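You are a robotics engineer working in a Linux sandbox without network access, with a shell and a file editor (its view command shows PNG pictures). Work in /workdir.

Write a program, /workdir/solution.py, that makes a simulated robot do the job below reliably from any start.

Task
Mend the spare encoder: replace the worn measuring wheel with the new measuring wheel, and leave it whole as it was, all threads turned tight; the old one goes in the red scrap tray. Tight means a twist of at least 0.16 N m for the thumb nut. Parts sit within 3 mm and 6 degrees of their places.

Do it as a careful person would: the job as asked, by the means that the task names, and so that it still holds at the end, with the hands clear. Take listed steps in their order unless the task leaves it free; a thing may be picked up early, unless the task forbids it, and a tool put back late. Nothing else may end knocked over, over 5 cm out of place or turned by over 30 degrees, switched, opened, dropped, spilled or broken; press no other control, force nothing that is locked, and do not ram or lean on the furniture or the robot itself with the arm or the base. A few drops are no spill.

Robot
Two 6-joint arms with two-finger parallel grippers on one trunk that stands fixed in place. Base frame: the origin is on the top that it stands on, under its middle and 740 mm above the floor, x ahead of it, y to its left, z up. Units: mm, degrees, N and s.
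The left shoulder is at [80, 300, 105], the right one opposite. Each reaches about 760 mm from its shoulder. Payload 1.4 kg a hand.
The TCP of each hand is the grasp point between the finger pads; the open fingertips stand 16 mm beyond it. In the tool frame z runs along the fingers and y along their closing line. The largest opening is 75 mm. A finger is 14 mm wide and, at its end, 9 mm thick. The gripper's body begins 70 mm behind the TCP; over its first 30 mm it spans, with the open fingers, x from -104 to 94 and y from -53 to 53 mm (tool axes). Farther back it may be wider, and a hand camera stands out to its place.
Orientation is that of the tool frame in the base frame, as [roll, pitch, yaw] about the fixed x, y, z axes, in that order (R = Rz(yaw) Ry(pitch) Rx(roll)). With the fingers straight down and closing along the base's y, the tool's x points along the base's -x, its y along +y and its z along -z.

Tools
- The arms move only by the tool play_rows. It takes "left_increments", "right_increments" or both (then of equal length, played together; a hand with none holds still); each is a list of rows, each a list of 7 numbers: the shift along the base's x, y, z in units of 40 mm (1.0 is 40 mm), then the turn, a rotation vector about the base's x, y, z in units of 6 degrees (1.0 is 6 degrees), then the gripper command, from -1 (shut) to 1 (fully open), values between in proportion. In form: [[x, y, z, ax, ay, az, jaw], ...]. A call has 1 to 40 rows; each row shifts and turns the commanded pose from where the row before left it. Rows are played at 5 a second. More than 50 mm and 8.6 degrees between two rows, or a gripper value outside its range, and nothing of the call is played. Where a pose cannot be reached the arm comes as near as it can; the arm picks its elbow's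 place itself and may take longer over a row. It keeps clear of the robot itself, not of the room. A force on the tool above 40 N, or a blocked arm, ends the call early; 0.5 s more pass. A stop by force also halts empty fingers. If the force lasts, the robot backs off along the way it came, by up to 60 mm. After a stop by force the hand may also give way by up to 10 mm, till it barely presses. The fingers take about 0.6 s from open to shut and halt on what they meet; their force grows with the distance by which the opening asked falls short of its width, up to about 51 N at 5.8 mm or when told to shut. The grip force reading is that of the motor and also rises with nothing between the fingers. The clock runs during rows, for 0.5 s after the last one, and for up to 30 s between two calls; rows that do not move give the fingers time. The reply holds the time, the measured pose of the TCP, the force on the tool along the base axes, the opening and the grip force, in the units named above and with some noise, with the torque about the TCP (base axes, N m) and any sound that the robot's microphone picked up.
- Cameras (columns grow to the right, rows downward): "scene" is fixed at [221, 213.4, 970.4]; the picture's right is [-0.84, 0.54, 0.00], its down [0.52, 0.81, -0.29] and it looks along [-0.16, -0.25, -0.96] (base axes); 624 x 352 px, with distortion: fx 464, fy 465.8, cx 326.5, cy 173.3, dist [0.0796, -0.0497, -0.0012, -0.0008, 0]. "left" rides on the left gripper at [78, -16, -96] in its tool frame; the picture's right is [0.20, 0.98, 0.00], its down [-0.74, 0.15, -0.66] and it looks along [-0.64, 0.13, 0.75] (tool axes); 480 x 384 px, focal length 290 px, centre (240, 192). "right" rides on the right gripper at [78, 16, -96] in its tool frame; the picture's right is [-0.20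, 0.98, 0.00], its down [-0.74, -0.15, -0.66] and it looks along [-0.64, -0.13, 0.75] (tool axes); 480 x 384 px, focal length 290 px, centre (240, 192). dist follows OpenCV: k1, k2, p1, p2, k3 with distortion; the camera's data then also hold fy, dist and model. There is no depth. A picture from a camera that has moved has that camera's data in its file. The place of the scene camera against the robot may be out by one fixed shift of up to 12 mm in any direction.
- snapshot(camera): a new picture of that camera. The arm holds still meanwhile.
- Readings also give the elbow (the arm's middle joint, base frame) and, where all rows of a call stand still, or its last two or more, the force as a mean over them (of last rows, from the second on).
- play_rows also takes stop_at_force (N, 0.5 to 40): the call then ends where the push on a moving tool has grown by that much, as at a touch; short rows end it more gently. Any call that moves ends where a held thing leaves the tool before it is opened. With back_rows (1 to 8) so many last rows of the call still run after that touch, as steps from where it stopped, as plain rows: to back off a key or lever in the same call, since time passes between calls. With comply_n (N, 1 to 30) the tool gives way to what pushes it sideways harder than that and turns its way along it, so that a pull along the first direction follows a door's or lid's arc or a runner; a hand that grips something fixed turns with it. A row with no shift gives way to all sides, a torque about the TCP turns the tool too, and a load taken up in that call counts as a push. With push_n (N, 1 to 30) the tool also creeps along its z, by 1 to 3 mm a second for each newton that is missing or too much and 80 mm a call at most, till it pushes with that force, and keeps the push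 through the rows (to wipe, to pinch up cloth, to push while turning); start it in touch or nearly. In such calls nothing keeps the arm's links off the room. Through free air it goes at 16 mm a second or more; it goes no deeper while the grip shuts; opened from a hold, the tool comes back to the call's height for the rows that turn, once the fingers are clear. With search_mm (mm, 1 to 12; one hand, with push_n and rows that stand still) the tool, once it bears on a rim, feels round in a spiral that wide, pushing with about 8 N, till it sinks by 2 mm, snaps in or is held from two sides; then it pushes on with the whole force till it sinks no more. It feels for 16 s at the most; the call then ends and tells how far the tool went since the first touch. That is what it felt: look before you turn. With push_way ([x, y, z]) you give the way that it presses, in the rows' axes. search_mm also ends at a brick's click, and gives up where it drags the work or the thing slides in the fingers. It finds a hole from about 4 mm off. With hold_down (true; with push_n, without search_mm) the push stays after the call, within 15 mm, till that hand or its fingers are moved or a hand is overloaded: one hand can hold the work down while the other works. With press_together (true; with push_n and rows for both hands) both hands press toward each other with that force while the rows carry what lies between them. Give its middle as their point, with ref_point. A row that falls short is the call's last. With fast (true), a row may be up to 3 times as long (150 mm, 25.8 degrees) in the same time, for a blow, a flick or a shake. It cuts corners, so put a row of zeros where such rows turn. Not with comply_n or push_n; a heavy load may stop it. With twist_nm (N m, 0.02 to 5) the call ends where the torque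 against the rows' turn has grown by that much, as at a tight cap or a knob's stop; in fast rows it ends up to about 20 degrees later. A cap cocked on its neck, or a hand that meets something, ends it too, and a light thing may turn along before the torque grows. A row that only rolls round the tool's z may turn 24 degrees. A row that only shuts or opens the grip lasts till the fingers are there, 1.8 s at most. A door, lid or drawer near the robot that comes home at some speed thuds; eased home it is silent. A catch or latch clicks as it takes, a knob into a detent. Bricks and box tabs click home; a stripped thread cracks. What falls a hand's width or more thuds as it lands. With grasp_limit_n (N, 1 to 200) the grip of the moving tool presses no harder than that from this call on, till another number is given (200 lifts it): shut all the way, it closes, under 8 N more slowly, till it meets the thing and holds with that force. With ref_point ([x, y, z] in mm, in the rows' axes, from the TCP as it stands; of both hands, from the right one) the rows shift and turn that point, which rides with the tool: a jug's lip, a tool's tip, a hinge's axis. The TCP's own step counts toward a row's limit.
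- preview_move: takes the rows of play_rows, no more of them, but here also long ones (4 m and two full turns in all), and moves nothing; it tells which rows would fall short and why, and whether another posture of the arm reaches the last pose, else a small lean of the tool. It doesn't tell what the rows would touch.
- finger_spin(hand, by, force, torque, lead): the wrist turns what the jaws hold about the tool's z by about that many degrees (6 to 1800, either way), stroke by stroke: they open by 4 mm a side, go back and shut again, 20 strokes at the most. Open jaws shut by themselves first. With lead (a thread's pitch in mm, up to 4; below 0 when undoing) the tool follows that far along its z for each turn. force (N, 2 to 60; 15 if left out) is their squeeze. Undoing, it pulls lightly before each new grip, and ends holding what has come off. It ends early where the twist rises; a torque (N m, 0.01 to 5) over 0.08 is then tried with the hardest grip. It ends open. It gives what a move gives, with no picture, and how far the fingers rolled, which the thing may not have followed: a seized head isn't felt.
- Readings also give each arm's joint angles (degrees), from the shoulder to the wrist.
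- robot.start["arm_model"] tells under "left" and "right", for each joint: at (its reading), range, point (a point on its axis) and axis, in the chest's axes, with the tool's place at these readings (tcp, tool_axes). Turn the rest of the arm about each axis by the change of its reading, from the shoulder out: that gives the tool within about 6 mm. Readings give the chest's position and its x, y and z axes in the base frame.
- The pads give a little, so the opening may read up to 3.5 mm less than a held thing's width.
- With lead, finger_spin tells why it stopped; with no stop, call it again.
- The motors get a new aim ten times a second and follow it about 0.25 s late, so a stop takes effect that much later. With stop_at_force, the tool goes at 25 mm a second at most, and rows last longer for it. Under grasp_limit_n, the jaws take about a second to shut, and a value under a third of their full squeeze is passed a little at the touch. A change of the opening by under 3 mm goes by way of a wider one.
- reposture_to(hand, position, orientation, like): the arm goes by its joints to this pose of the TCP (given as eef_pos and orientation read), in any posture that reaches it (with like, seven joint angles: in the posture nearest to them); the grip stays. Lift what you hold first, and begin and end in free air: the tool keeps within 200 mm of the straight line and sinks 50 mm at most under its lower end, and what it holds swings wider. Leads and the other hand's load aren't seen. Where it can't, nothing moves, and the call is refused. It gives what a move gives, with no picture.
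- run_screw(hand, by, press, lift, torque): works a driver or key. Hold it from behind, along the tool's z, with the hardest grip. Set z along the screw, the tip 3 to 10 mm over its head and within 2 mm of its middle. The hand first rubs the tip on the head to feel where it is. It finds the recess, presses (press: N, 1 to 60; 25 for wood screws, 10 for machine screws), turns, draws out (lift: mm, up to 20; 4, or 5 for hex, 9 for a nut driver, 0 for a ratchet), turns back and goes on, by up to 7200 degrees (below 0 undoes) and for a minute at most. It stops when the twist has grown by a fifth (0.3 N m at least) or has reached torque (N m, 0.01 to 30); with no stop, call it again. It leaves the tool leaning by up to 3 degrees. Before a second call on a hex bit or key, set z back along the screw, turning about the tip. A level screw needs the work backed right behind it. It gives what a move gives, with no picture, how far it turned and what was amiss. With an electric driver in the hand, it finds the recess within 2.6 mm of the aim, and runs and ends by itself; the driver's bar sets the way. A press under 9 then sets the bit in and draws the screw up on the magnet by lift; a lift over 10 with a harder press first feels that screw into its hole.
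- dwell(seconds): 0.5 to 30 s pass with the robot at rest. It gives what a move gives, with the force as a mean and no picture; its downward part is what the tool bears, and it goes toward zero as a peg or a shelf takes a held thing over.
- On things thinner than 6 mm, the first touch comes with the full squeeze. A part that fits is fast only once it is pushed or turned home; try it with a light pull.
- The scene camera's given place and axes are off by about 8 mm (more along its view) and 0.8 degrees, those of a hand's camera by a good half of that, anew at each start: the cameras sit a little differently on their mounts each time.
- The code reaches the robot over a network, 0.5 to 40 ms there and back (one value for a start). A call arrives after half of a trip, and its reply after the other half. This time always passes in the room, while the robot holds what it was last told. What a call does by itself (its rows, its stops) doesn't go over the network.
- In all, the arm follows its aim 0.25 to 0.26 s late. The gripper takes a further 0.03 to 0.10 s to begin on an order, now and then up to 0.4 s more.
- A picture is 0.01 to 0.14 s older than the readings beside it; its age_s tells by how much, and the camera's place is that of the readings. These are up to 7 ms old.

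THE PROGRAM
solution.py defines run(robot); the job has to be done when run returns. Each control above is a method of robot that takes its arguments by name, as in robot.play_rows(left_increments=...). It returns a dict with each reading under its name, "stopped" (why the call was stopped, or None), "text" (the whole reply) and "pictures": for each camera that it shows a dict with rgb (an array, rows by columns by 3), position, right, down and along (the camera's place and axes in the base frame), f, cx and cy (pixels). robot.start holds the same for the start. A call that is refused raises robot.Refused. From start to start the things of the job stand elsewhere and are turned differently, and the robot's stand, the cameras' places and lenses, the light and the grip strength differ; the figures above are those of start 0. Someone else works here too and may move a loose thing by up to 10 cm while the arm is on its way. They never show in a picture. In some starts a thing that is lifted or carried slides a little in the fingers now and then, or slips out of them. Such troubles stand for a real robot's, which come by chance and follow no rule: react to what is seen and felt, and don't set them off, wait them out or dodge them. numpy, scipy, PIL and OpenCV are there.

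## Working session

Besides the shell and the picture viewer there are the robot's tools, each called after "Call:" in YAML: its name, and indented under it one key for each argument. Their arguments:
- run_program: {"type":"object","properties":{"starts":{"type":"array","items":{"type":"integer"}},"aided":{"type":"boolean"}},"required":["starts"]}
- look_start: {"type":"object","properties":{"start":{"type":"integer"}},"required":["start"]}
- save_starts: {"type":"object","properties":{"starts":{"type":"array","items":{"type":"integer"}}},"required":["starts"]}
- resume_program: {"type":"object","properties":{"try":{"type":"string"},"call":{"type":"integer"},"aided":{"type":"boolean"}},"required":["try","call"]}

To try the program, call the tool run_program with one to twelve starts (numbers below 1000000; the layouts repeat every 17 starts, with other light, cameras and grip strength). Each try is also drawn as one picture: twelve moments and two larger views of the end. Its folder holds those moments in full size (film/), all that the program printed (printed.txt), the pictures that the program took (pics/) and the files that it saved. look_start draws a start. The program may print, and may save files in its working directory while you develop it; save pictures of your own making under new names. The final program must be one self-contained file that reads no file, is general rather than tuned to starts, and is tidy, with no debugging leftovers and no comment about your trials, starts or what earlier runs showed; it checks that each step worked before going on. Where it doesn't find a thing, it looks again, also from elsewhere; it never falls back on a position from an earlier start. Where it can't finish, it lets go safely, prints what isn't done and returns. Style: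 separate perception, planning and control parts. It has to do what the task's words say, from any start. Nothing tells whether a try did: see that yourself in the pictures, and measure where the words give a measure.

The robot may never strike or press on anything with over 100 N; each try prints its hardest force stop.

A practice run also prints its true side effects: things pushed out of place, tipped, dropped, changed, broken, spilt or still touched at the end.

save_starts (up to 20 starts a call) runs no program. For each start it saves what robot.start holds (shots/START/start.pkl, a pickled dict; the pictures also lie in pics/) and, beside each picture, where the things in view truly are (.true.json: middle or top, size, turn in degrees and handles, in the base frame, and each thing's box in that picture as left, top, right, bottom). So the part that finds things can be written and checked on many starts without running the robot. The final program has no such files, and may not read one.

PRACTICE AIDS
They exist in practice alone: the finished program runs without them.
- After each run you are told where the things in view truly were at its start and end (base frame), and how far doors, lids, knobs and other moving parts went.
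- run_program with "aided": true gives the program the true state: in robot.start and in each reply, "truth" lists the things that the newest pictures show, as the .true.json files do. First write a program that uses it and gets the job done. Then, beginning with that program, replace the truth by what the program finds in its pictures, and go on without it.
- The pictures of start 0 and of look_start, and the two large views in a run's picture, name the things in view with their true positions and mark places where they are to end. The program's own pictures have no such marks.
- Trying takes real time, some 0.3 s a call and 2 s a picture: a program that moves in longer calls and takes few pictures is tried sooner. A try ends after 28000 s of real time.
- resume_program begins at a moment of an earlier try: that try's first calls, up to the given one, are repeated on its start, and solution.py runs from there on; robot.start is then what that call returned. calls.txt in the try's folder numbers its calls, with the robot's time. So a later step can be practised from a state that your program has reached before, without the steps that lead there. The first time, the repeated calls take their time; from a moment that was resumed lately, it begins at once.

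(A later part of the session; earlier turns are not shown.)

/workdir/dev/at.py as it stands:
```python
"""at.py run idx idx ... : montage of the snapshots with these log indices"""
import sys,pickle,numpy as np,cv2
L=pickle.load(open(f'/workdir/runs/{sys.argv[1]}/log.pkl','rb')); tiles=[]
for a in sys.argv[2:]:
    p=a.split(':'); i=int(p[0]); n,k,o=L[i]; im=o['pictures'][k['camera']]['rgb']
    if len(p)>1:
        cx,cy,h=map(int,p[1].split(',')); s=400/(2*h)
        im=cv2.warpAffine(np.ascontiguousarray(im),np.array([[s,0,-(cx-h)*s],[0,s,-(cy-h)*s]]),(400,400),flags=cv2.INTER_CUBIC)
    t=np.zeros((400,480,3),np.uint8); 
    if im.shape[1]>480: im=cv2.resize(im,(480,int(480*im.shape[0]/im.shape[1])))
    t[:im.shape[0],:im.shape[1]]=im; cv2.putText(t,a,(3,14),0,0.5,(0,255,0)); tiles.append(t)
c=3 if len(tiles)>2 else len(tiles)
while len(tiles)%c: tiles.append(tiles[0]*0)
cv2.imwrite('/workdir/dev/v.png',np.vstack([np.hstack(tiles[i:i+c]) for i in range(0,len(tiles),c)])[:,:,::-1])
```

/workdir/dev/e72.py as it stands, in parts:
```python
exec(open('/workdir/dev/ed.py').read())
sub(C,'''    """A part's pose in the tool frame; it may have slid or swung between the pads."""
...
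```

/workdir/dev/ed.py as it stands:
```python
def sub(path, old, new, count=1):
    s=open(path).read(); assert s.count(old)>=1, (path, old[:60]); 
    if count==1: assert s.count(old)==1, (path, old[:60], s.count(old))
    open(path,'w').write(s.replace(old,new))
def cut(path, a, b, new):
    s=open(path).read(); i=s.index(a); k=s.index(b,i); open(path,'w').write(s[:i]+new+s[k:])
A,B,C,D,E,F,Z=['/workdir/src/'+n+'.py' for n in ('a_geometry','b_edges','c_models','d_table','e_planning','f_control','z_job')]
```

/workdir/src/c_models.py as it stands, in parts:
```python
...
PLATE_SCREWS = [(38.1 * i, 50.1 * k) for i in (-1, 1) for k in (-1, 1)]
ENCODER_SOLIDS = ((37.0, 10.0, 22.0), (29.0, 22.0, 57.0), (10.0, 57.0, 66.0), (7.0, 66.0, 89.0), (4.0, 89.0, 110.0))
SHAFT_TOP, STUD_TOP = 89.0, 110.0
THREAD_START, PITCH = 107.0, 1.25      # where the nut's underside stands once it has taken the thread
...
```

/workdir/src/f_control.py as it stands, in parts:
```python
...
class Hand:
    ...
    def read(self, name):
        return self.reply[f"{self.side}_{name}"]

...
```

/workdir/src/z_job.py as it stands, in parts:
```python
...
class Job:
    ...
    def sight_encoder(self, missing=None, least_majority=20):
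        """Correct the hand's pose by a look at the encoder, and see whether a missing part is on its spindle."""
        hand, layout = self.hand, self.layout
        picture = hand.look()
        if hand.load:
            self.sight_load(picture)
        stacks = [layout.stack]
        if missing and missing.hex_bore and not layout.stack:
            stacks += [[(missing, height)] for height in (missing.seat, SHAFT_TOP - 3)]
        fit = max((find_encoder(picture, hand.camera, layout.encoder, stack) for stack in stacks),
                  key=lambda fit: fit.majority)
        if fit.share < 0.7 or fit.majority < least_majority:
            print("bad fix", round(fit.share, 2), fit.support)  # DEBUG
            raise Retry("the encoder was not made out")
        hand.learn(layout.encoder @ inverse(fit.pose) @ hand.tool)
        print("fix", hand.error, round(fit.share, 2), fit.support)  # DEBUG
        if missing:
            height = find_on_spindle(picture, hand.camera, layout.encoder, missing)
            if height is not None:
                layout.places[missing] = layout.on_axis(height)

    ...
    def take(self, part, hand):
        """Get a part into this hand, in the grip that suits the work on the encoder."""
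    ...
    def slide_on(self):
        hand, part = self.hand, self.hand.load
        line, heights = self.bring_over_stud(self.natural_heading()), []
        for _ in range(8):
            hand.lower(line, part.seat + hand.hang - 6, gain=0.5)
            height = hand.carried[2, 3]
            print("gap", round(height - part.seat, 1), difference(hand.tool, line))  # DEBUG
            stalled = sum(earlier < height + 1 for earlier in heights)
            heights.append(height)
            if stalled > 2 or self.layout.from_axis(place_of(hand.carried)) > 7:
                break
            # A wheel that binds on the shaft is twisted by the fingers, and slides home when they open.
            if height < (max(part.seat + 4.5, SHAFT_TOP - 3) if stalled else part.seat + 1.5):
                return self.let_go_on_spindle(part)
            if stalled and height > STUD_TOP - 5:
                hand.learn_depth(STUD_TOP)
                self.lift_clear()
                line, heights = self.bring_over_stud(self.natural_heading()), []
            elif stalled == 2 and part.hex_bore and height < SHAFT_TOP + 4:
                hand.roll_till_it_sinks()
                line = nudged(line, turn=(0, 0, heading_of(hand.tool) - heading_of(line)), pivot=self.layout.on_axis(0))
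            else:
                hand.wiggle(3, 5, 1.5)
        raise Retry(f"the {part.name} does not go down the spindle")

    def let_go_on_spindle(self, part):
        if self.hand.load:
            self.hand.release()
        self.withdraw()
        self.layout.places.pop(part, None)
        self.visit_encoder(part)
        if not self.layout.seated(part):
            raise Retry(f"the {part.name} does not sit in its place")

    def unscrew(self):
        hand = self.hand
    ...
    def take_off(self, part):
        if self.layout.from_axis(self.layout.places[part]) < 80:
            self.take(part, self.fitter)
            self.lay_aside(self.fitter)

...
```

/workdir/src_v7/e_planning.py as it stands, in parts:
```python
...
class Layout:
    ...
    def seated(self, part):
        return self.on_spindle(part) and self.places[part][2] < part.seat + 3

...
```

Call:
run_program:
  starts: [380,385,389,390,391,392,393,394,395,396,398,399]
  aided: true

```text
start 380: the program ran to its end; ended at 882 s after 604 calls; force stops 0; side effects: none; picture: runs/045_start380/film.png
truly, at the start (base frame, mm): new measuring wheel middle [122.0, 191.0, 12.0], turned -83.0 degrees; thumb nut middle [130.0, 30.0, 111.0], turned -90.0 degrees; worn measuring wheel middle [130.0, 30.0, 78.0], turned -90.0 degrees; red scrap tray top [222.0, -146.0, 4.0], turned -88.0 degrees; scrap tray middle [222.0, -146.0, 14.0], turned -88.0 degrees
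truly, at the end (base frame, mm): new measuring wheel middle [130.0, 30.0, 78.0], turned -150.0 degrees; clamp washer middle [131.0, 30.0, 95.0], turned -99.0 degrees; thumb nut middle [130.0, 30.0, 111.0], turned 28.0 degrees; worn measuring wheel middle [227.0, -148.0, 16.0], turned -76.0 degrees; red scrap tray top [223.0, -146.0, 4.0], turned -88.0 degrees; scrap tray middle [223.0, -146.0, 14.0], turned -88.0 degrees
Setback: the worn wheel slipped out of the fingers.
Setback: the worn wheel was dropped on purpose.
Setback: the new wheel was dropped on purpose.
Setback: the new wheel does not sit in its place.
Setback: the new wheel does not sit in its place.
Setback: the fingers missed the new wheel.
Done: the new wheel is on, the thumb nut is tight and the worn wheel is in the tray.

start 385: the program ran to its end; ended at 688 s after 416 calls; force stops 0; side effects: none; picture: runs/045_start385/film.png
truly, at the start (base frame, mm): new measuring wheel middle [217.0, 192.0, 12.0], turned -105.0 degrees; thumb nut middle [130.0, 30.0, 111.0], turned -90.0 degrees; worn measuring wheel middle [130.0, 30.0, 78.0], turned -90.0 degrees; red scrap tray top [222.0, -135.0, 4.0], turned -84.0 degrees; scrap tray middle [222.0, -135.0, 14.0], turned -84.0 degrees
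truly, at the end (base frame, mm): new measuring wheel middle [130.0, 30.0, 78.0], turned -90.0 degrees; clamp washer middle [131.0, 30.0, 95.0], turned -100.0 degrees; thumb nut middle [130.0, 30.0, 111.0], turned 27.0 degrees; worn measuring wheel middle [224.0, -137.0, 16.0], turned -165.0 degrees; red scrap tray top [222.0, -135.0, 4.0], turned -84.0 degrees; scrap tray middle [222.0, -135.0, 14.0], turned -84.0 degrees
Setback: the worn wheel was dropped on purpose.
Setback: the new wheel was dropped on purpose.
Done: the new wheel is on, the thumb nut is tight and the worn wheel is in the tray.

start 389: the program ran to its end; ended at 725 s after 420 calls; force stops 0; side effects: none; picture: runs/045_start389/film.png
truly, at the start (base frame, mm): new measuring wheel middle [101.0, 147.0, 12.0], turned -67.0 degrees; thumb nut middle [130.0, 30.0, 111.0], turned -90.0 degrees; worn measuring wheel middle [130.0, 30.0, 78.0], turned -90.0 degrees; red scrap tray top [219.0, -177.0, 4.0], turned -58.0 degrees; scrap tray middle [219.0, -177.0, 14.0], turned -58.0 degrees
truly, at the end (base frame, mm): new measuring wheel middle [130.0, 30.0, 78.0], turned -30.0 degrees; clamp washer middle [130.0, 30.0, 95.0], turned -96.0 degrees; thumb nut middle [130.0, 30.0, 111.0], turned 9.0 degrees; worn measuring wheel middle [225.0, -179.0, 16.0], turned -173.0 degrees; red scrap tray top [219.0, -177.0, 4.0], turned -58.0 degrees; scrap tray middle [219.0, -177.0, 14.0], turned -58.0 degrees
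Setback: the worn wheel was dropped on purpose.
Setback: the new wheel was dropped on purpose.
Done: the new wheel is on, the thumb nut is tight and the worn wheel is in the tray.

start 390: the program ran to its end; ended at 765 s after 428 calls; force stops 0; side effects: none; picture: runs/045_start390/film.png
truly, at the start (base frame, mm): new measuring wheel middle [45.0, 153.0, 12.0], turned -36.0 degrees; clamp washer middle [130.0, 30.0, 95.0], turned -90.0 degrees; thumb nut middle [130.0, 30.0, 111.0], turned -90.0 degrees; worn measuring wheel middle [130.0, 30.0, 78.0], turned -90.0 degrees; red scrap tray top [167.0, -160.0, 4.0], turned -97.0 degrees; scrap tray middle [167.0, -160.0, 14.0], turned -97.0 degrees
truly, at the end (base frame, mm): new measuring wheel middle [130.0, 30.0, 78.0], turned -89.0 degrees; clamp washer middle [130.0, 30.0, 95.0], turned -98.0 degrees; thumb nut middle [130.0, 30.0, 111.0], turned 28.0 degrees; worn measuring wheel middle [170.0, -156.0, 16.0], turned -66.0 degrees; red scrap tray top [167.0, -160.0, 4.0], turned -97.0 degrees; scrap tray middle [167.0, -160.0, 14.0], turned -97.0 degrees
Setback: the worn wheel was dropped on purpose.
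Setback: the new wheel was dropped on purpose.
Done: the new wheel is on, the thumb nut is tight and the worn wheel is in the tray.

start 391: the program ran to its end; ended at 721 s after 406 calls; force stops 0; side effects: none; picture: runs/045_start391/film.png
truly, at the start (base frame, mm): new measuring wheel middle [151.0, 184.0, 12.0], turned -57.0 degrees; clamp washer middle [130.0, 30.0, 95.0], turned -90.0 degrees; thumb nut middle [130.0, 30.0, 111.0], turned -90.0 degrees; worn measuring wheel middle [130.0, 30.0, 78.0], turned -90.0 degrees; red scrap tray top [245.0, -165.0, 4.0], turned -91.0 degrees; scrap tray middle [245.0, -165.0, 14.0], turned -91.0 degrees
truly, at the end (base frame, mm): new measuring wheel middle [130.0, 30.0, 78.0], turned -30.0 degrees; clamp washer middle [130.0, 30.0, 95.0], turned -97.0 degrees; thumb nut middle [130.0, 30.0, 111.0], turned 30.0 degrees; worn measuring wheel middle [245.0, -169.0, 16.0], turned -174.0 degrees; red scrap tray top [245.0, -165.0, 4.0], turned -91.0 degrees; scrap tray middle [245.0, -165.0, 14.0], turned -91.0 degrees
Setback: the worn wheel was dropped on purpose.
Setback: the new wheel was dropped on purpose.
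Done: the new wheel is on, the thumb nut is tight and the worn wheel is in the tray.

start 392: the program ran to its end; ended at 758 s after 500 calls; force stops 0; side effects: none; picture: runs/045_start392/film.png
truly, at the start (base frame, mm): new measuring wheel middle [198.0, 184.0, 12.0], turned -65.0 degrees; thumb nut middle [130.0, 30.0, 111.0], turned -90.0 degrees; worn measuring wheel middle [130.0, 30.0, 78.0], turned -90.0 degrees; red scrap tray top [190.0, -190.0, 4.0], turned -103.0 degrees; scrap tray middle [190.0, -190.0, 14.0], turned -103.0 degrees
truly, at the end (base frame, mm): new measuring wheel middle [130.0, 30.0, 78.0], turned -30.0 degrees; clamp washer middle [130.0, 30.0, 95.0], turned -99.0 degrees; thumb nut middle [130.0, 30.0, 111.0], turned -1.0 degrees; worn measuring wheel middle [200.0, -198.0, 16.0], turned 145.0 degrees; red scrap tray top [190.0, -190.0, 4.0], turned -103.0 degrees; scrap tray middle [190.0, -190.0, 14.0], turned -103.0 degrees
Setback: the worn wheel was dropped on purpose.
Setback: the new wheel was dropped on purpose.
Setback: the new wheel does not sit in its place.
Done: the new wheel is on, the thumb nut is tight and the worn wheel is in the tray.

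start 393: the program ran to its end; ended at 741 s after 400 calls; force stops 0; side effects: none; picture: runs/045_start393/film.png
truly, at the start (base frame, mm): new measuring wheel middle [172.0, 182.0, 12.0], turned -63.0 degrees; thumb nut middle [130.0, 30.0, 111.0], turned -90.0 degrees; worn measuring wheel middle [130.0, 30.0, 78.0], turned -90.0 degrees; red scrap tray top [228.0, -104.0, 4.0], turned -117.0 degrees; scrap tray middle [228.0, -104.0, 14.0], turned -117.0 degrees
truly, at the end (base frame, mm): new measuring wheel middle [130.0, 30.0, 78.0], turned 30.0 degrees; clamp washer middle [130.0, 30.0, 95.0], turned -99.0 degrees; thumb nut middle [130.0, 30.0, 111.0], turned 25.0 degrees; worn measuring wheel middle [232.0, -103.0, 16.0], turned -160.0 degrees; red scrap tray top [228.0, -104.0, 4.0], turned -117.0 degrees; scrap tray middle [228.0, -104.0, 14.0], turned -117.0 degrees
Setback: the worn wheel was dropped on purpose.
Setback: the new wheel was dropped on purpose.
Done: the new wheel is on, the thumb nut is tight and the worn wheel is in the tray.

start 394: the program ran to its end; ended at 717 s after 420 calls; force stops 1, the hardest at 40 N; side effects: none; picture: runs/045_start394/film.png
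truly, at the start (base frame, mm): new measuring wheel middle [-1.0, 140.0, 12.0], turned -55.0 degrees; thumb nut middle [130.0, 30.0, 111.0], turned -90.0 degrees; worn measuring wheel middle [130.0, 30.0, 78.0], turned -90.0 degrees; red scrap tray top [108.0, -138.0, 4.0], turned -98.0 degrees; scrap tray middle [108.0, -138.0, 14.0], turned -98.0 degrees
truly, at the end (base frame, mm): new measuring wheel middle [130.0, 30.0, 78.0], turned 90.0 degrees; clamp washer middle [130.0, 31.0, 95.0], turned -102.0 degrees; thumb nut middle [130.0, 30.0, 111.0], turned 24.0 degrees; worn measuring wheel middle [116.0, -134.0, 16.0], turned -79.0 degrees; red scrap tray top [108.0, -138.0, 4.0], turned -98.0 degrees; scrap tray middle [108.0, -138.0, 14.0], turned -98.0 degrees
Setback: the worn wheel was dropped on purpose.
Setback: the new wheel was dropped on purpose.
Done: the new wheel is on, the thumb nut is tight and the worn wheel is in the tray.

start 395: the program ran to its end; ended at 741 s after 439 calls; force stops 0; side effects: none; picture: runs/045_start395/film.png
truly, at the start (base frame, mm): new measuring wheel middle [203.0, 171.0, 12.0], turned -40.0 degrees; clamp washer middle [130.0, 30.0, 95.0], turned -90.0 degrees; thumb nut middle [130.0, 30.0, 111.0], turned -90.0 degrees; worn measuring wheel middle [130.0, 30.0, 78.0], turned -90.0 degrees; red scrap tray top [207.0, -195.0, 4.0], turned -101.0 degrees; scrap tray middle [207.0, -195.0, 14.0], turned -101.0 degrees
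truly, at the end (base frame, mm): new measuring wheel middle [130.0, 30.0, 78.0], turned 30.0 degrees; clamp washer middle [130.0, 30.0, 95.0], turned -103.0 degrees; thumb nut middle [130.0, 30.0, 111.0], turned 23.0 degrees; worn measuring wheel middle [216.0, -201.0, 16.0], turned 150.0 degrees; red scrap tray top [207.0, -195.0, 4.0], turned -101.0 degrees; scrap tray middle [207.0, -195.0, 14.0], turned -101.0 degrees
Setback: the worn wheel was dropped on purpose.
Setback: the new wheel was dropped on purpose.
Done: the new wheel is on, the thumb nut is tight and the worn wheel is in the tray.

start 396: the program ran to its end; ended at 766 s after 505 calls; force stops 0; side effects: none; picture: runs/045_start396/film.png
truly, at the start (base frame, mm): new measuring wheel middle [142.0, 167.0, 12.0], turned -43.0 degrees; thumb nut middle [130.0, 30.0, 111.0], turned -90.0 degrees; worn measuring wheel middle [130.0, 30.0, 78.0], turned -90.0 degrees; red scrap tray top [239.0, -124.0, 4.0], turned -70.0 degrees; scrap tray middle [239.0, -124.0, 14.0], turned -70.0 degrees
truly, at the end (base frame, mm): new measuring wheel middle [130.0, 30.0, 78.0], turned 29.0 degrees; clamp washer middle [129.0, 30.0, 95.0], turned -97.0 degrees; thumb nut middle [130.0, 30.0, 111.0], turned 29.0 degrees; worn measuring wheel middle [247.0, -124.0, 16.0], turned -107.0 degrees; red scrap tray top [239.0, -124.0, 4.0], turned -70.0 degrees; scrap tray middle [239.0, -124.0, 14.0], turned -70.0 degrees
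Setback: the washer slipped out of the fingers.
Setback: the worn wheel was dropped on purpose.
Setback: the new wheel was dropped on purpose.
Setback: the new wheel has slid in the fingers.
Done: the new wheel is on, the thumb nut is tight and the worn wheel is in the tray.

start 398: the program ran to its end; ended at 722 s after 516 calls; force stops 0; side effects: none; picture: runs/045_start398/film.png
truly, at the start (base frame, mm): new measuring wheel middle [32.0, 167.0, 12.0], turned -81.0 degrees; clamp washer middle [130.0, 30.0, 95.0], turned -90.0 degrees; thumb nut middle [130.0, 30.0, 111.0], turned -90.0 degrees; worn measuring wheel middle [130.0, 30.0, 78.0], turned -90.0 degrees; red scrap tray top [203.0, -133.0, 4.0], turned -91.0 degrees; scrap tray middle [203.0, -133.0, 14.0], turned -91.0 degrees
truly, at the end (base frame, mm): new measuring wheel middle [130.0, 30.0, 78.0], turned 90.0 degrees; clamp washer middle [129.0, 30.0, 95.0], turned -99.0 degrees; thumb nut middle [130.0, 30.0, 111.0], turned 25.0 degrees; worn measuring wheel middle [207.0, -135.0, 16.0], turned -159.0 degrees; red scrap tray top [203.0, -133.0, 4.0], turned -91.0 degrees; scrap tray middle [203.0, -133.0, 14.0], turned -91.0 degrees
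Setback: the worn wheel was dropped on purpose.
Setback: the fingers did not get down to the new wheel.
Setback: the new wheel has slid in the fingers.
Setback: the new wheel was dropped on purpose.
Done: the new wheel is on, the thumb nut is tight and the worn wheel is in the tray.

start 399: the program ran to its end; ended at 983 s after 660 calls; force stops 0; side effects: none; picture: runs/045_start399/film.png
truly, at the start (base frame, mm): new measuring wheel middle [25.0, 147.0, 12.0], turned -57.0 degrees; thumb nut middle [130.0, 30.0, 111.0], turned -90.0 degrees; worn measuring wheel middle [130.0, 30.0, 78.0], turned -90.0 degrees; red scrap tray top [245.0, -125.0, 4.0], turned -105.0 degrees; scrap tray middle [245.0, -125.0, 14.0], turned -105.0 degrees
truly, at the end (base frame, mm): new measuring wheel middle [130.0, 30.0, 78.0], turned -32.0 degrees; clamp washer middle [130.0, 30.0, 95.0], turned 128.0 degrees; thumb nut middle [130.0, 30.0, 111.0], turned 29.0 degrees; worn measuring wheel middle [244.0, -130.0, 16.0], turned -106.0 degrees; red scrap tray top [245.0, -125.0, 4.0], turned -105.0 degrees; scrap tray middle [245.0, -125.0, 14.0], turned -105.0 degrees
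Setback: the washer slipped out of the fingers.
Setback: the washer is not where it was.
Setback: the worn wheel was dropped on purpose.
Setback: the new wheel was dropped on purpose.
Setback: the washer is not where it was.
Setback: the fingers did not get down to the washer.
Setback: the fingers did not get down to the washer.
Done: the new wheel is on, the thumb nut is tight and the worn wheel is in the tray.
```

```bash
cd /workdir && for s in 380 385 389 390 391 392 393 394 395 396 398 399; do echo $s $(grep "^## gap" runs/045_start$s/trace.txt | awk '{printf "%s ", $3}'); done; grep -B10 -A6 "force" runs/045_start394/trace.txt | grep -B10 -A6 "stopped" | cut -c1-330
```

```text
380 19.8 19.9 17.5 17.4 19.6 19.1 -0.2
385 18.0 17.8 -0.4
389 18.6 18.1 0.4
390 19.9 20.1 0.4
391 18.6 18.6 19.1 -1.1
392 19.2 18.8 -0.9 20.1 19.9 0.5
393 16.9 -2.6
394 19.6 19.4 0.7
395 19.7 19.5 0.5
396 43.3 -0.7 20.9 1.2
398 19.8 19.7 -0.0
399 19.6 19.4 -0.2
## hover left [ -3.8 149.6  30.3] heading -80 lean 8 rank 0
230 travel<travel<hover<take_from_table<take<fit<per t360.7 l d[ 0.3 -1.3 -9.6  0.3 -0.  10.7] p[-5.9, 138.1, 67.8] o[-179.7, 9.3, -11.1] F[-0.1, -1.0, -0.9] Mz-0.1 w39.6 g0.0 
231 _steer<lower<take_from_table<take<fit<persist t361.4 l d[  1.   -0.2 -12.   -0.6   0.5   0.1] p[-5.2, 139.0, 56.1] o[179.9, 9.5, -11.0] F[-1.0, -0.9, 1.1] Mz0.0 w39.6 g0.0 
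232 _steer<lower<take_from_table<take<fit<persist t362.2 l d[ 0.5 -0.9 -4.7 -0.3  0.3 -0. ] p[-4.8, 137.6, 51.5] o[179.5, 9.7, -10.6] F[-2.1, 0.0, 1.5] Mz0.02 w39.6 g0.0 
233 look<sight_on_table<take_from_table<take<fit<per left new m [-1, 140, 12] y-55 t0; clamp [254, 84, 5] y-80 t0; thumb [201, 155, 11] y-8 t0; worn  [116, -134, 16] y-79 t0
## table new wheel [ -5.7 149.1  -0.1] 0 137 0.91 75
234 _steer<lower<lower_round<take_from_table<take<fi t363.0 l d[-0.1 -0.4 -6.  -0.1  0.1 -0.3] p[-4.6, 137.9, 45.5] o[179.2, 9.8, -11.0] F[-2.2, -1.1, 2.4] Mz0.07 w39.6 g0.1 
235 _steer<lower<lower_round<take_from_table<take<fi t363.7 l d[-0.3 -0.6 -6.   0.1 -0.  -0.1] p[-5.4, 137.0, 39.6] o[179.1, 9.8, -11.0] F[-2.1, -1.3, 2.9] Mz0.04 w39.6 g0.0 
236 _steer<lower<lower_round<take_from_table<take<fi t364.5 l d[ 0.3  0.  -5.5  0.2 -0.  -0.1] p[-5.4, 136.7, 33.4] o[179.5, 10.2, -10.8] F[-1.9, 2.6, 5.3] Mz0.07 w39.6 g0.0 
## miss [ 0.4  0.3  0.7 -0.2 -0.4 -0.3] 0.0
237 grip<grasp<take_from_table<take<fit<persist t365.4 l d[0. 0. 0. 0. 0. 0.] p[-4.8, 135.8, 34.2] o[179.2, 10.1, -11.1] F[-0.2, 0.1, 0.4] Mz-0.02 w20.5 g59.9 stops so far: 1, the hardest at 40 N | stopped in row 1 (left hand): the force on the tool passed its limit at 40 N (the readings are from after the stop); the commanded p
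238 rise<take_from_table<take<fit<persist t366.5 l d[ 0.   0.  28.9  0.   0.   0. ] p[-3.6, 138.4, 59.5] o[-179.9, 9.9, -11.0] F[-1.6, -1.2, -2.0] Mz0.05 w20.5 g60.0 stops so far: 1, the hardest at 40 N
239 look<take_from_table<take<fit<persist left new m [-1, 141, 38] y-43 t2; clamp [254, 84, 5] y-80 t0; thumb [201, 155, 11] y-8 t0; worn  [116, -134, 16] y-79 t0
## held new wheel 0.91 64 [ 1.8 -0.  29.5] [-8.2  0.3]
## bore in hand -0.3 23.3
240 preview<route<go<bring_over_stud<_off<_over<slid every row is in reach
241 travel<travel<go<bring_over_stud<_off<_over<slid t372.5 l d[ 131.8 -106.6  100.5    2.7    1.   131.6] p[124.1, 30.5, 161.2] o[-178.1, 8.2, 120.2] F[-0.5, 0.3, -0.8] Mz-0.12 w20.5 g60.0 stops so far: 1, the hardest at 40 N
```

```bash
cd /workdir && awk '/new wheel was dropped on purpose/{n=1} n && /^##|look|grasp|release/{print substr($0,1,230)} /held washer/{if(n) exit}' runs/045_start380/trace.txt | sed 's/look<[^ ]* //; s/; thumb[^;]*//; s/; clamp[^;]*//; s/; worn[^;]*//' | head -120
```

```text
## Setback: the new wheel was dropped on purpose.
355 left new m [129, 30, 98] y-128 t3
## fix [-1.4  6.9 -5.1  4.3 -1.6 -0.2] 0.84 48
## spindle new wheel [-0.4 -0.8 20.3  0.9 -0.8 -0. ] 0.86 74
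358 left new m [129, 30, 98] y-128 t3
## fix [-0.8  6.9 -6.   4.4 -1.3 -0.3] 0.85 55
361 left new m [129, 30, 98] y-128 t3
## fix [-1.1  7.7 -4.3  4.  -1.6 -0.5] 0.87 71
## miss [ 0.2 -0.2 -0.3  0.1 -0.1  0.1] 0.0
365 grip<grasp<lift_off<_lift_off<take<fit<persist t446.1 l d[0. 0. 0. 0. 0. 0.] p[115.1, 21.7, 120.0] o[-176.5, 10.4, 121.0] F[-0.6, 2.1, 0.4] Mz-0.02 w23.4 g57.1 
370 left new m [129, 32, 130] y-128 t3
## held new wheel 0.97 71 [ 2.2  0.3 29.5] [-4.4 -0.3]
## bore in hand 35.7 7.7
## fix [-2.5  7.6 -4.4  3.9 -1.8 -0.7] 0.91 74
373 left new m [129, 30, 127] y-129 t1
## held new wheel 0.97 71 [ 2.2  0.3 29.5] [-4.4 -0.3]
## bore in hand 35.1 7.7
## fix [-2.6  6.8 -3.9  3.8 -1.6 -0.9] 0.91 78
## miss [ 0.7 -0.  -0.2  0.5 -0.2  0.2]
## gap 19.8 [-0.2  0.4 29.2  0.1  0.1 -0. ]
## gap 19.9 [-0.2 -0.2 29.1  1.1  0.1  0.5]
385 relax<release<let_go_on_spindle<slide_on<fit<per t465.7 l d[0.  0.  7.8 0.  0.  0. ] p[117.6, 21.6, 119.7] o[-176.0, 7.6, 120.9] F[-2.3, 4.9, -3.1] Mz-0.07 w23.4 g56.8 
386 grip<release<let_go_on_spindle<slide_on<fit<pers t466.8 l d[0. 0. 0. 0. 0. 0.] p[117.9, 22.1, 119.0] o[-176.3, 7.4, 120.8] F[-1.1, 5.0, -1.9] Mz-0.03 w41.5 g0.1 
390 left new m [130, 31, 98] y-130 t3
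## fix [-2.3  7.8 -5.4  3.7 -1.9 -0.5] 0.93 56
## spindle new wheel [-0.4  0.5 20.1 -1.4 -0.7 -0. ] 0.85 73
## Setback: the new wheel does not sit in its place.
395 left new m [130, 31, 98] y-130 t3
## fix [-1.5  7.6 -6.   3.6 -1.7 -0.6] 0.82 33
398 left new m [130, 31, 98] y-130 t3
## fix [ 0.3  9.9 -5.6  2.2 -1.3 -0.1] 0.84 58
## miss [ 0.4 -1.2  0.2 -0.4  0.   0.2] 0.0
402 grip<grasp<lift_off<_lift_off<take<fit<persist t487.6 l d[0. 0. 0. 0. 0. 0.] p[115.1, 20.7, 121.3] o[-179.8, 10.2, 60.0] F[0.9, 0.6, 2.8] Mz-0.04 w23.3 g56.9 
407 left new m [128, 33, 131] y-131 t2
## held new wheel 0.89 67 [ 4.   0.5 31.9] [-4.2 -1.4]
## bore in hand 35.5 8.5
## fix [-1.2  9.7 -5.1  2.1 -1.3 -0.7] 0.84 56
410 left new m [132, 28, 129] y-130 t1
## held new wheel 0.85 64 [ 4.   0.5 31.9] [-4.2 -1.4]
## bore in hand 34.7 6.6
## fix [ 0.2  9.4 -4.6  1.8 -1.2 -0.5] 0.88 60
## miss [-2.9 -1.3  0.1  0.6 -0.3 -0.4]
## gap 17.5 [ 0.  -1.7 31.5  0.6  0.3 -0.1]
## gap 17.4 [-0.6 -2.1 31.6  1.1  0.6  0.8]
424 relax<release<let_go_on_spindle<slide_on<fit<per t509.0 l d[ 0.   0.  10.3  0.   0.   0. ] p[115.0, 19.0, 124.1] o[-179.6, 6.9, 59.4] F[-1.5, 5.0, -3.7] Mz-0.08 w23.2 g56.8 
425 grip<release<let_go_on_spindle<slide_on<fit<pers t510.1 l d[0. 0. 0. 0. 0. 0.] p[115.1, 17.8, 125.1] o[-179.7, 7.1, 59.4] F[-0.3, 4.6, -2.1] Mz-0.06 w41.5 g0.0 
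429 left new m [129, 29, 98] y-141 t6
## fix [-2.6  9.7 -5.1  2.4 -1.5 -0.9] 0.87 47
## spindle new wheel [-0.6  0.4 18.5  0.2 -1.2 -0. ] 0.69 59
## Setback: the new wheel does not sit in its place.
434 left new m [129, 29, 98] y-141 t6
## fix [-3.7 10.1 -6.1  2.5 -2.7 -0.5] 0.98 47
437 left new m [129, 29, 98] y-141 t6
## fix [-3.5  7.  -3.9  3.7 -1.7 -0.9] 0.92 77
## miss [-0.2 -0.4  0.  -0.3 -0.1 -0.3] 0.0
441 grip<grasp<lift_off<_lift_off<take<fit<persist t531.1 l d[0. 0. 0. 0. 0. 0.] p[116.7, 21.5, 118.6] o[-176.0, 10.0, 121.8] F[0.1, -4.8, 0.7] Mz-0.01 w7.3 g56.8 
442 grip<grasp<lift_off<_lift_off<take<fit<persist t532.2 l d[0. 0. 0. 0. 0. 0.] p[116.8, 21.8, 118.5] o[-176.1, 10.2, 121.8] F[0.7, -4.7, 1.5] Mz-0.04 w40.4 g0.1 
## Setback: the fingers missed the new wheel.
449 left new m [130, 30, 78] y-150 t0
## fix [-2.3  8.2 -5.1  3.7 -1.8 -0.3] 0.93 111
## spindle new wheel [-0.  -0.1 -0.  -0.   0.2 -0. ] 0.98 82
## hover left [246.3  62.   17.3] heading 0 lean 0 rank 0
452 left new m [130, 30, 78] y-150 t0
## table washer [248.2  65.6  -6. ] 1 22 0.94 45
## hover left [248.2  65.6  11.4] heading 0 lean 0 rank 0
457 left new m [130, 30, 78] y-150 t0
## table washer [247.1  64.9  -5.2] 0 91 0.98 47
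## miss [-1.2 -0.4  0.   0.   0.  -0.1] 9.2
467 grip<grasp<take_from_table<take<fit<persist t557.3 l d[0. 0. 0. 0. 0. 0.] p[249.5, 57.1, 18.5] o[-177.4, 2.9, 131.6] F[0.5, 2.0, 0.1] Mz-0.04 w27.6 g56.7 
470 left new m [130, 30, 78] y-150 t0
## held washer 0.94 29 [ 0.8  0.3 17.5] [-0.3 -0.1]
```

```bash
cd /workdir && python3 dev/at.py 045_start380 355:240,100,70 361:240,190,70 370:240,190,70 373:240,190,70 407:240,190,70 437:240,190,70; grep "^## gap" runs/036_start3*/trace.txt runs/038_start371/trace.txt runs/042_*/trace.txt | awk '$3>3 && $3<17' 
```

```text
runs/038_start371/trace.txt:## gap 16.5 [-0.6  0.9 32.6  1.5  0.4  2.8]
runs/038_start371/trace.txt:## gap 15.2 [-0.7  0.9 33.9  1.4  0.5  2.6]
runs/038_start371/trace.txt:## gap 14.2 [-0.3  0.8 34.9  1.6  0.4  2.9]
runs/038_start371/trace.txt:## gap 13.4 [-0.7  0.9 35.7  1.7  0.5  2.7]
runs/038_start371/trace.txt:## gap 12.6 [-0.5  1.  36.5  1.5  0.4  2.9]
runs/042_start385/trace.txt:## gap 16.6 [0.7 0.1 8.4 0.8 0.1 0.1]
runs/042_start385/trace.txt:## gap 16.6 [ 0.  -1.3  8.4  1.   0.7  1.1]
runs/042_start385/trace.txt:## gap 16.5 [ 0.5 -2.3  8.5  1.1  0.8  1.1]
runs/042_start385/trace.txt:## gap 16.7 [ 0.9 -2.6  8.3  0.6  0.6  1. ]
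runs/042_start385/trace.txt:## gap 16.8 [-1.1 -1.9  8.2  0.6  0.6  1.1]
runs/042_start385/trace.txt:## gap 16.9 [-1.1 -2.8  8.1  0.7  0.8  1. ]
runs/042_start385/trace.txt:## gap 16.9 [-1.  -3.   8.1  0.6  0.6  1. ]
runs/042_start385/trace.txt:## gap 16.2 [0.3 0.2 8.8 1.1 0.3 0.1]
runs/042_start385/trace.txt:## gap 16.4 [-0.6 -1.   8.6  1.1  0.2  1.1]
runs/042_start385/trace.txt:## gap 16.4 [-0.6 -1.4  8.6  1.1  0.1  1. ]
runs/042_start385/trace.txt:## gap 16.3 [-0.2 -2.2  8.7  0.8  0.2  1.3]
```

View /workdir/dev/v.png

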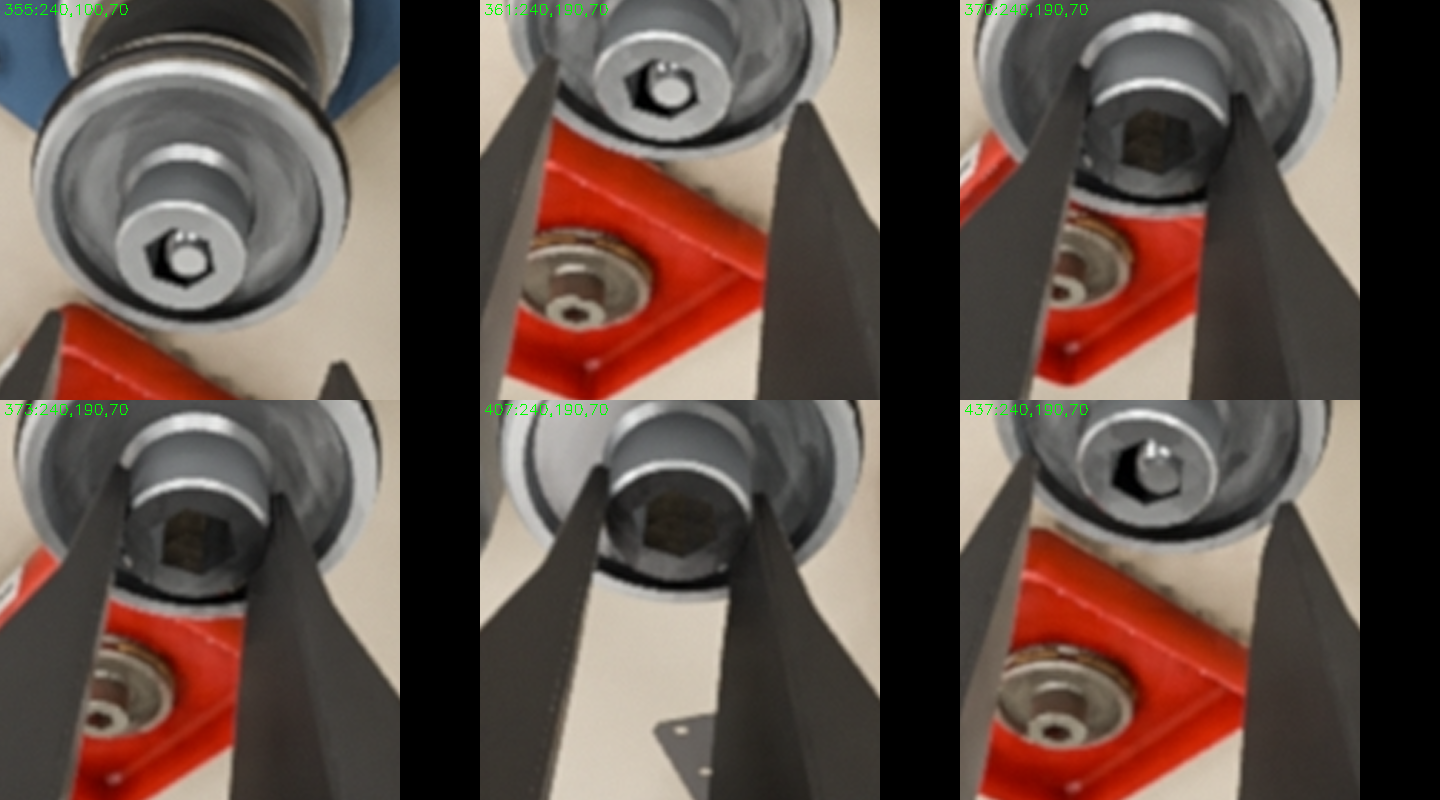

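```bash
cd /workdir && cat > dev/e73.py <<'EOF'
exec(open('/workdir/dev/ed.py').read())
sub(C,'(7.0, 66.0, 89.0), (4.0, 89.0, 110.0))\nSHAFT_TOP, STUD_TOP = 89.0, 110.0','(7.0, 66.0, 89.0), (4.0, 89.0, 110.0))\nSHAFT_TOP, STUD_TOP = 86.0, 110.0      # where a wheel bears whose flats do not match, and one that is off centre')
sub(Z,'(missing.seat, SHAFT_TOP - 3)]','(missing.seat, SHAFT_TOP)]')
sub(Z,'max(part.seat + 4.5, SHAFT_TOP - 3)','max(part.seat + 4.5, SHAFT_TOP - 2)')
sub(Z,'height < SHAFT_TOP + 4:','height < SHAFT_TOP + 7:')
sub(Z,'''        if not self.layout.seated(part):
            self.take(part, self.fitter)
            self.slide_on()
''','''        """A part that has caught on the spindle is taken off, since it can be gripped truly only on the table."""
        if not self.layout.seated(part):
            self.take_off(part)
            self.take(part, self.fitter)
            self.slide_on()
''')
EOF
python3 dev/e73.py; grep -n SHAFT_TOP src/*.py; awk '/new wheel was dropped on purpose/{n=1} n && /^##|look|grasp|release/{print substr($0,1,230)} /held washer/{if(n) exit}' runs/045_start399/trace.txt | sed 's/look<[^ ]* //; s/; thumb[^;]*//; s/new m[^;]*//; s/; worn[^;]*//' | head -120
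```

```text
src/c_models.py:95:SHAFT_TOP, STUD_TOP = 86.0, 110.0      # where a wheel bears whose flats do not match, and one that is off centre
src/z_job.py:218:            stacks += [[(missing, height)] for height in (missing.seat, SHAFT_TOP)]
src/z_job.py:463:            if height < (max(part.seat + 4.5, SHAFT_TOP - 2) if stalled else part.seat + 1.5):
src/z_job.py:469:            elif stalled == 2 and part.hex_bore and height < SHAFT_TOP + 7:
## Setback: the new wheel was dropped on purpose.
304 left ; clamp [196, 63, 5] y23 t0
## fix [ 9.7 -4.5 -2.3  2.1 -1.1  0.7] 0.9 103
## spindle new wheel [ 0.  -0.1 -0.1  0.1  0.2  0. ] 1.0 84
## hover left [224.   76.   17.3] heading 30 lean 0 rank 0
307 left ; clamp [196, 63, 5] y23 t0
## spot washer [203.2  53.2   0. ] 0.97
## hover left [203.2  53.2  17.3] heading 60 lean 0 rank 0
310 left ; clamp [196, 63, 5] y23 t0
## spot washer [201.4  52.    0. ] 0.97
## hover left [201.4  52.   17.3] heading 0 lean 0 rank 0
313 left ; clamp [196, 63, 5] y23 t0
## spot washer [200.8  53.2   0. ] 0.97
## lying washer [(29, 7, -161), (29, 5, -154), (28, 6, -139), (27, 7, -127), (27, 3, 172), (26, 174, 20), (25, 173, 16)] [201.1  52.3  -1.8] [np.float64(0.8)]
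## lying washer [(62, 5, 158), (62, 5, 157), (61, 5, 160), (59, 4, 142), (59, 4, 163), (57, 6, 137), (53, 176, -25)] [200.6  54.   -1.4] [np.float64(0.86)]
## hover left [201.   53.8  17.3] heading 60 lean 0 rank 0
316 left ; clamp [196, 63, 5] y23 t0
## table washer [202.7  52.5  -0.7] 0 132 0.62 30
## hover left [202.8  52.5  16.7] heading 60 lean 0 rank 0
323 left ; clamp [196, 63, 5] y23 t0
## table washer [202.2  53.3  -1.4] 0 32 0.58 28
## spot washer None 0.26
## Setback: the washer is not where it was.
327 left ; clamp [196, 63, 5] y23 t0
## fix [10.1 -4.8 -2.4  2.  -0.9  0.6] 0.95 105
## spindle washer [0. 0. 0. 0. 0. 0.] 0.0 0
## spot washer None 0.05
331 left ; clamp [196, 63, 5] y23 t0
## spot washer None 0.0
335 left ; clamp [196, 63, 5] y23 t0
## spot washer None 0.0
## spot washer None 0.04
340 left ; clamp [196, 63, 5] y23 t0
## spot washer None 0.19
## spot washer None 0.04
345 left ; clamp [196, 63, 5] y23 t0
## spot washer None 0.24
## spot washer None 0.0
350 left ; clamp [196, 63, 5] y23 t0
## spot washer None 0.0
## spot washer None 0.07
354 right ; clamp [196, 63, 5] y23 t0
## spot washer None 0.02
358 right ; clamp [196, 63, 5] y23 t0
## spot washer None 0.05
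## spot washer None 0.06
363 right ; clamp [196, 63, 5] y23 t0
## spot washer [205.3  30.7   0. ] 0.88
## hover left [205.3  30.7  17.3] heading 0 lean 0 rank 1
382 left ; clamp [196, 63, 5] y23 t0
## spot washer None 0.06
## hover left [205.3  30.7  17.3] heading 105 lean 0 rank 2
400 left ; clamp [196, 63, 5] y23 t0
## spot washer None 0.03
## lying washer [(34, 7, 122), (33, 6, 119), (33, 3, 179), (33, 4, -170), (32, 8, 104), (30, 172, -72), (29, 173, -68)] [201.2  52.5  -2.5] [np.float64(0.87)]
## lying washer [(65, 4, -176), (65, 4, -171), (64, 4, -144), (64, 4, -147), (64, 4, -178), (59, 7, -161), (58, 176, 15)] [202.5  52.    0. ] [np.float64(0.84)]
## hover left [202.8  52.   18.4] heading 0 lean 0 rank 0
403 left ; clamp [196, 63, 5] y23 t0
## table washer [201.   52.7  -2.4] 0 73 0.81 39
## hover left [201.   52.6  15. ] heading 0 lean 0 rank 0
409 left ; clamp [196, 63, 5] y23 t0
## table washer [201.1  53.3  -1.9] 0 112 0.77 37
## miss [  0.5   2.6 -27.8   1.2  -0.3   0.2] 14.5
## Setback: the fingers did not get down to the washer.
## hover left [204.7  54.2  16.9] heading -106 lean 22 rank 0
424 left ; clamp [196, 63, 5] y23 t0
## spot washer [202.   49.2   0. ] 0.57
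## hover left [202.   49.2  17.3] heading 30 lean 0 rank 0
427 left ; clamp [196, 63, 5] y23 t0
## spot washer [202.5  52.5   0. ] 0.98
## lying washer [(22, 8, 30), (22, 8, -16), (21, 11, 51), (19, 172, -141), (19, 171, -136), (19, 171, -127), (18, 171, -126)] [206.8  54.7   1.3] [np.float64(0.69)]
## lying washer [(50, 1, 169), (50, 4, 86), (49, 6, 85), (43, 175, -90), (43, 175, -85), (43, 176, -84), (43, 6, 105)] [200.5  53.5   1.6] [np.float64(0.78)]
## hover left [200.6  53.5  19.3] heading 30 lean 0 rank 0
430 left ; clamp [196, 63, 5] y23 t0
## table washer [201.7  53.   -1.5] 0 163 0.79 38
## hover left [201.8  53.   15.9] heading 30 lean 0 rank 0
437 left ; clamp [196, 63, 5] y23 t0
## table washer [201.6  52.5  -1.9] 0 73 0.88 42
## miss [ -0.1  -0.2 -12.    0.2   0.    0.1] 6.7
## Setback: the fingers did not get down to the washer.
## hover left [205.2  53.5  16.8] heading -106 lean 22 rank 0
450 left ; clamp [196, 63, 5] y23 t0
## spot washer [199.6  48.4   0. ] 0.63
## hover left [199.6  48.4  17.3] heading -30 lean 0 rank 0
453 left ; clamp [196, 63, 5] y23 t0
## spot washer [201.2  53.2   0. ] 0.97
## lying washer [(21, 8, -16), (21, 7, 53), (20, 8, 55), (19, 172, 167), (18, 172, -145), (18, 171, -127), (18, 172, -138)] [205.3  54.2   1.7] [np.float64(0.68)]
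## lying washer [(52, 3, 71), (50, 3, 30), (50, 3, 75), (45, 176, -108), (44, 177, -104), (44, 178, -143), (43, 5, 69)] [201.1  54.4  -0.4] [np.float64(0.83)]
## hover left [204.6  55.   19.3] heading -106 lean 22 rank 0
456 left ; clamp [196, 63, 5] y23 t0
## table washer [207.6  55.3   4.8] 2 1 0.73 35
## hover left [211.1  56.4  24. ] heading -106 lean 22 rank 0
462 left ; clamp [196, 63, 5] y23 t0
## table washer [206.3  54.9   3.1] 2 4 0.77 37
## miss [0.  0.8 3.1 0.1 0.  0. ] 2.4
476 grip<grasp<take_from_table<take<fit<persist t639.6 l d[0. 0. 0. 0. 0. 0.] p[198.5, 62.2, 24.0] o[178.7, 23.0, 15.3] F[-0.5, 1.2, -0.9] Mz-0.03 w26.6 g56.1 
478 left ; clamp [192, 66, 31] y41 t3
## held washer 0.77 24 [ 2.9 -0.5 18.3] [-20.3  -0.7]
```

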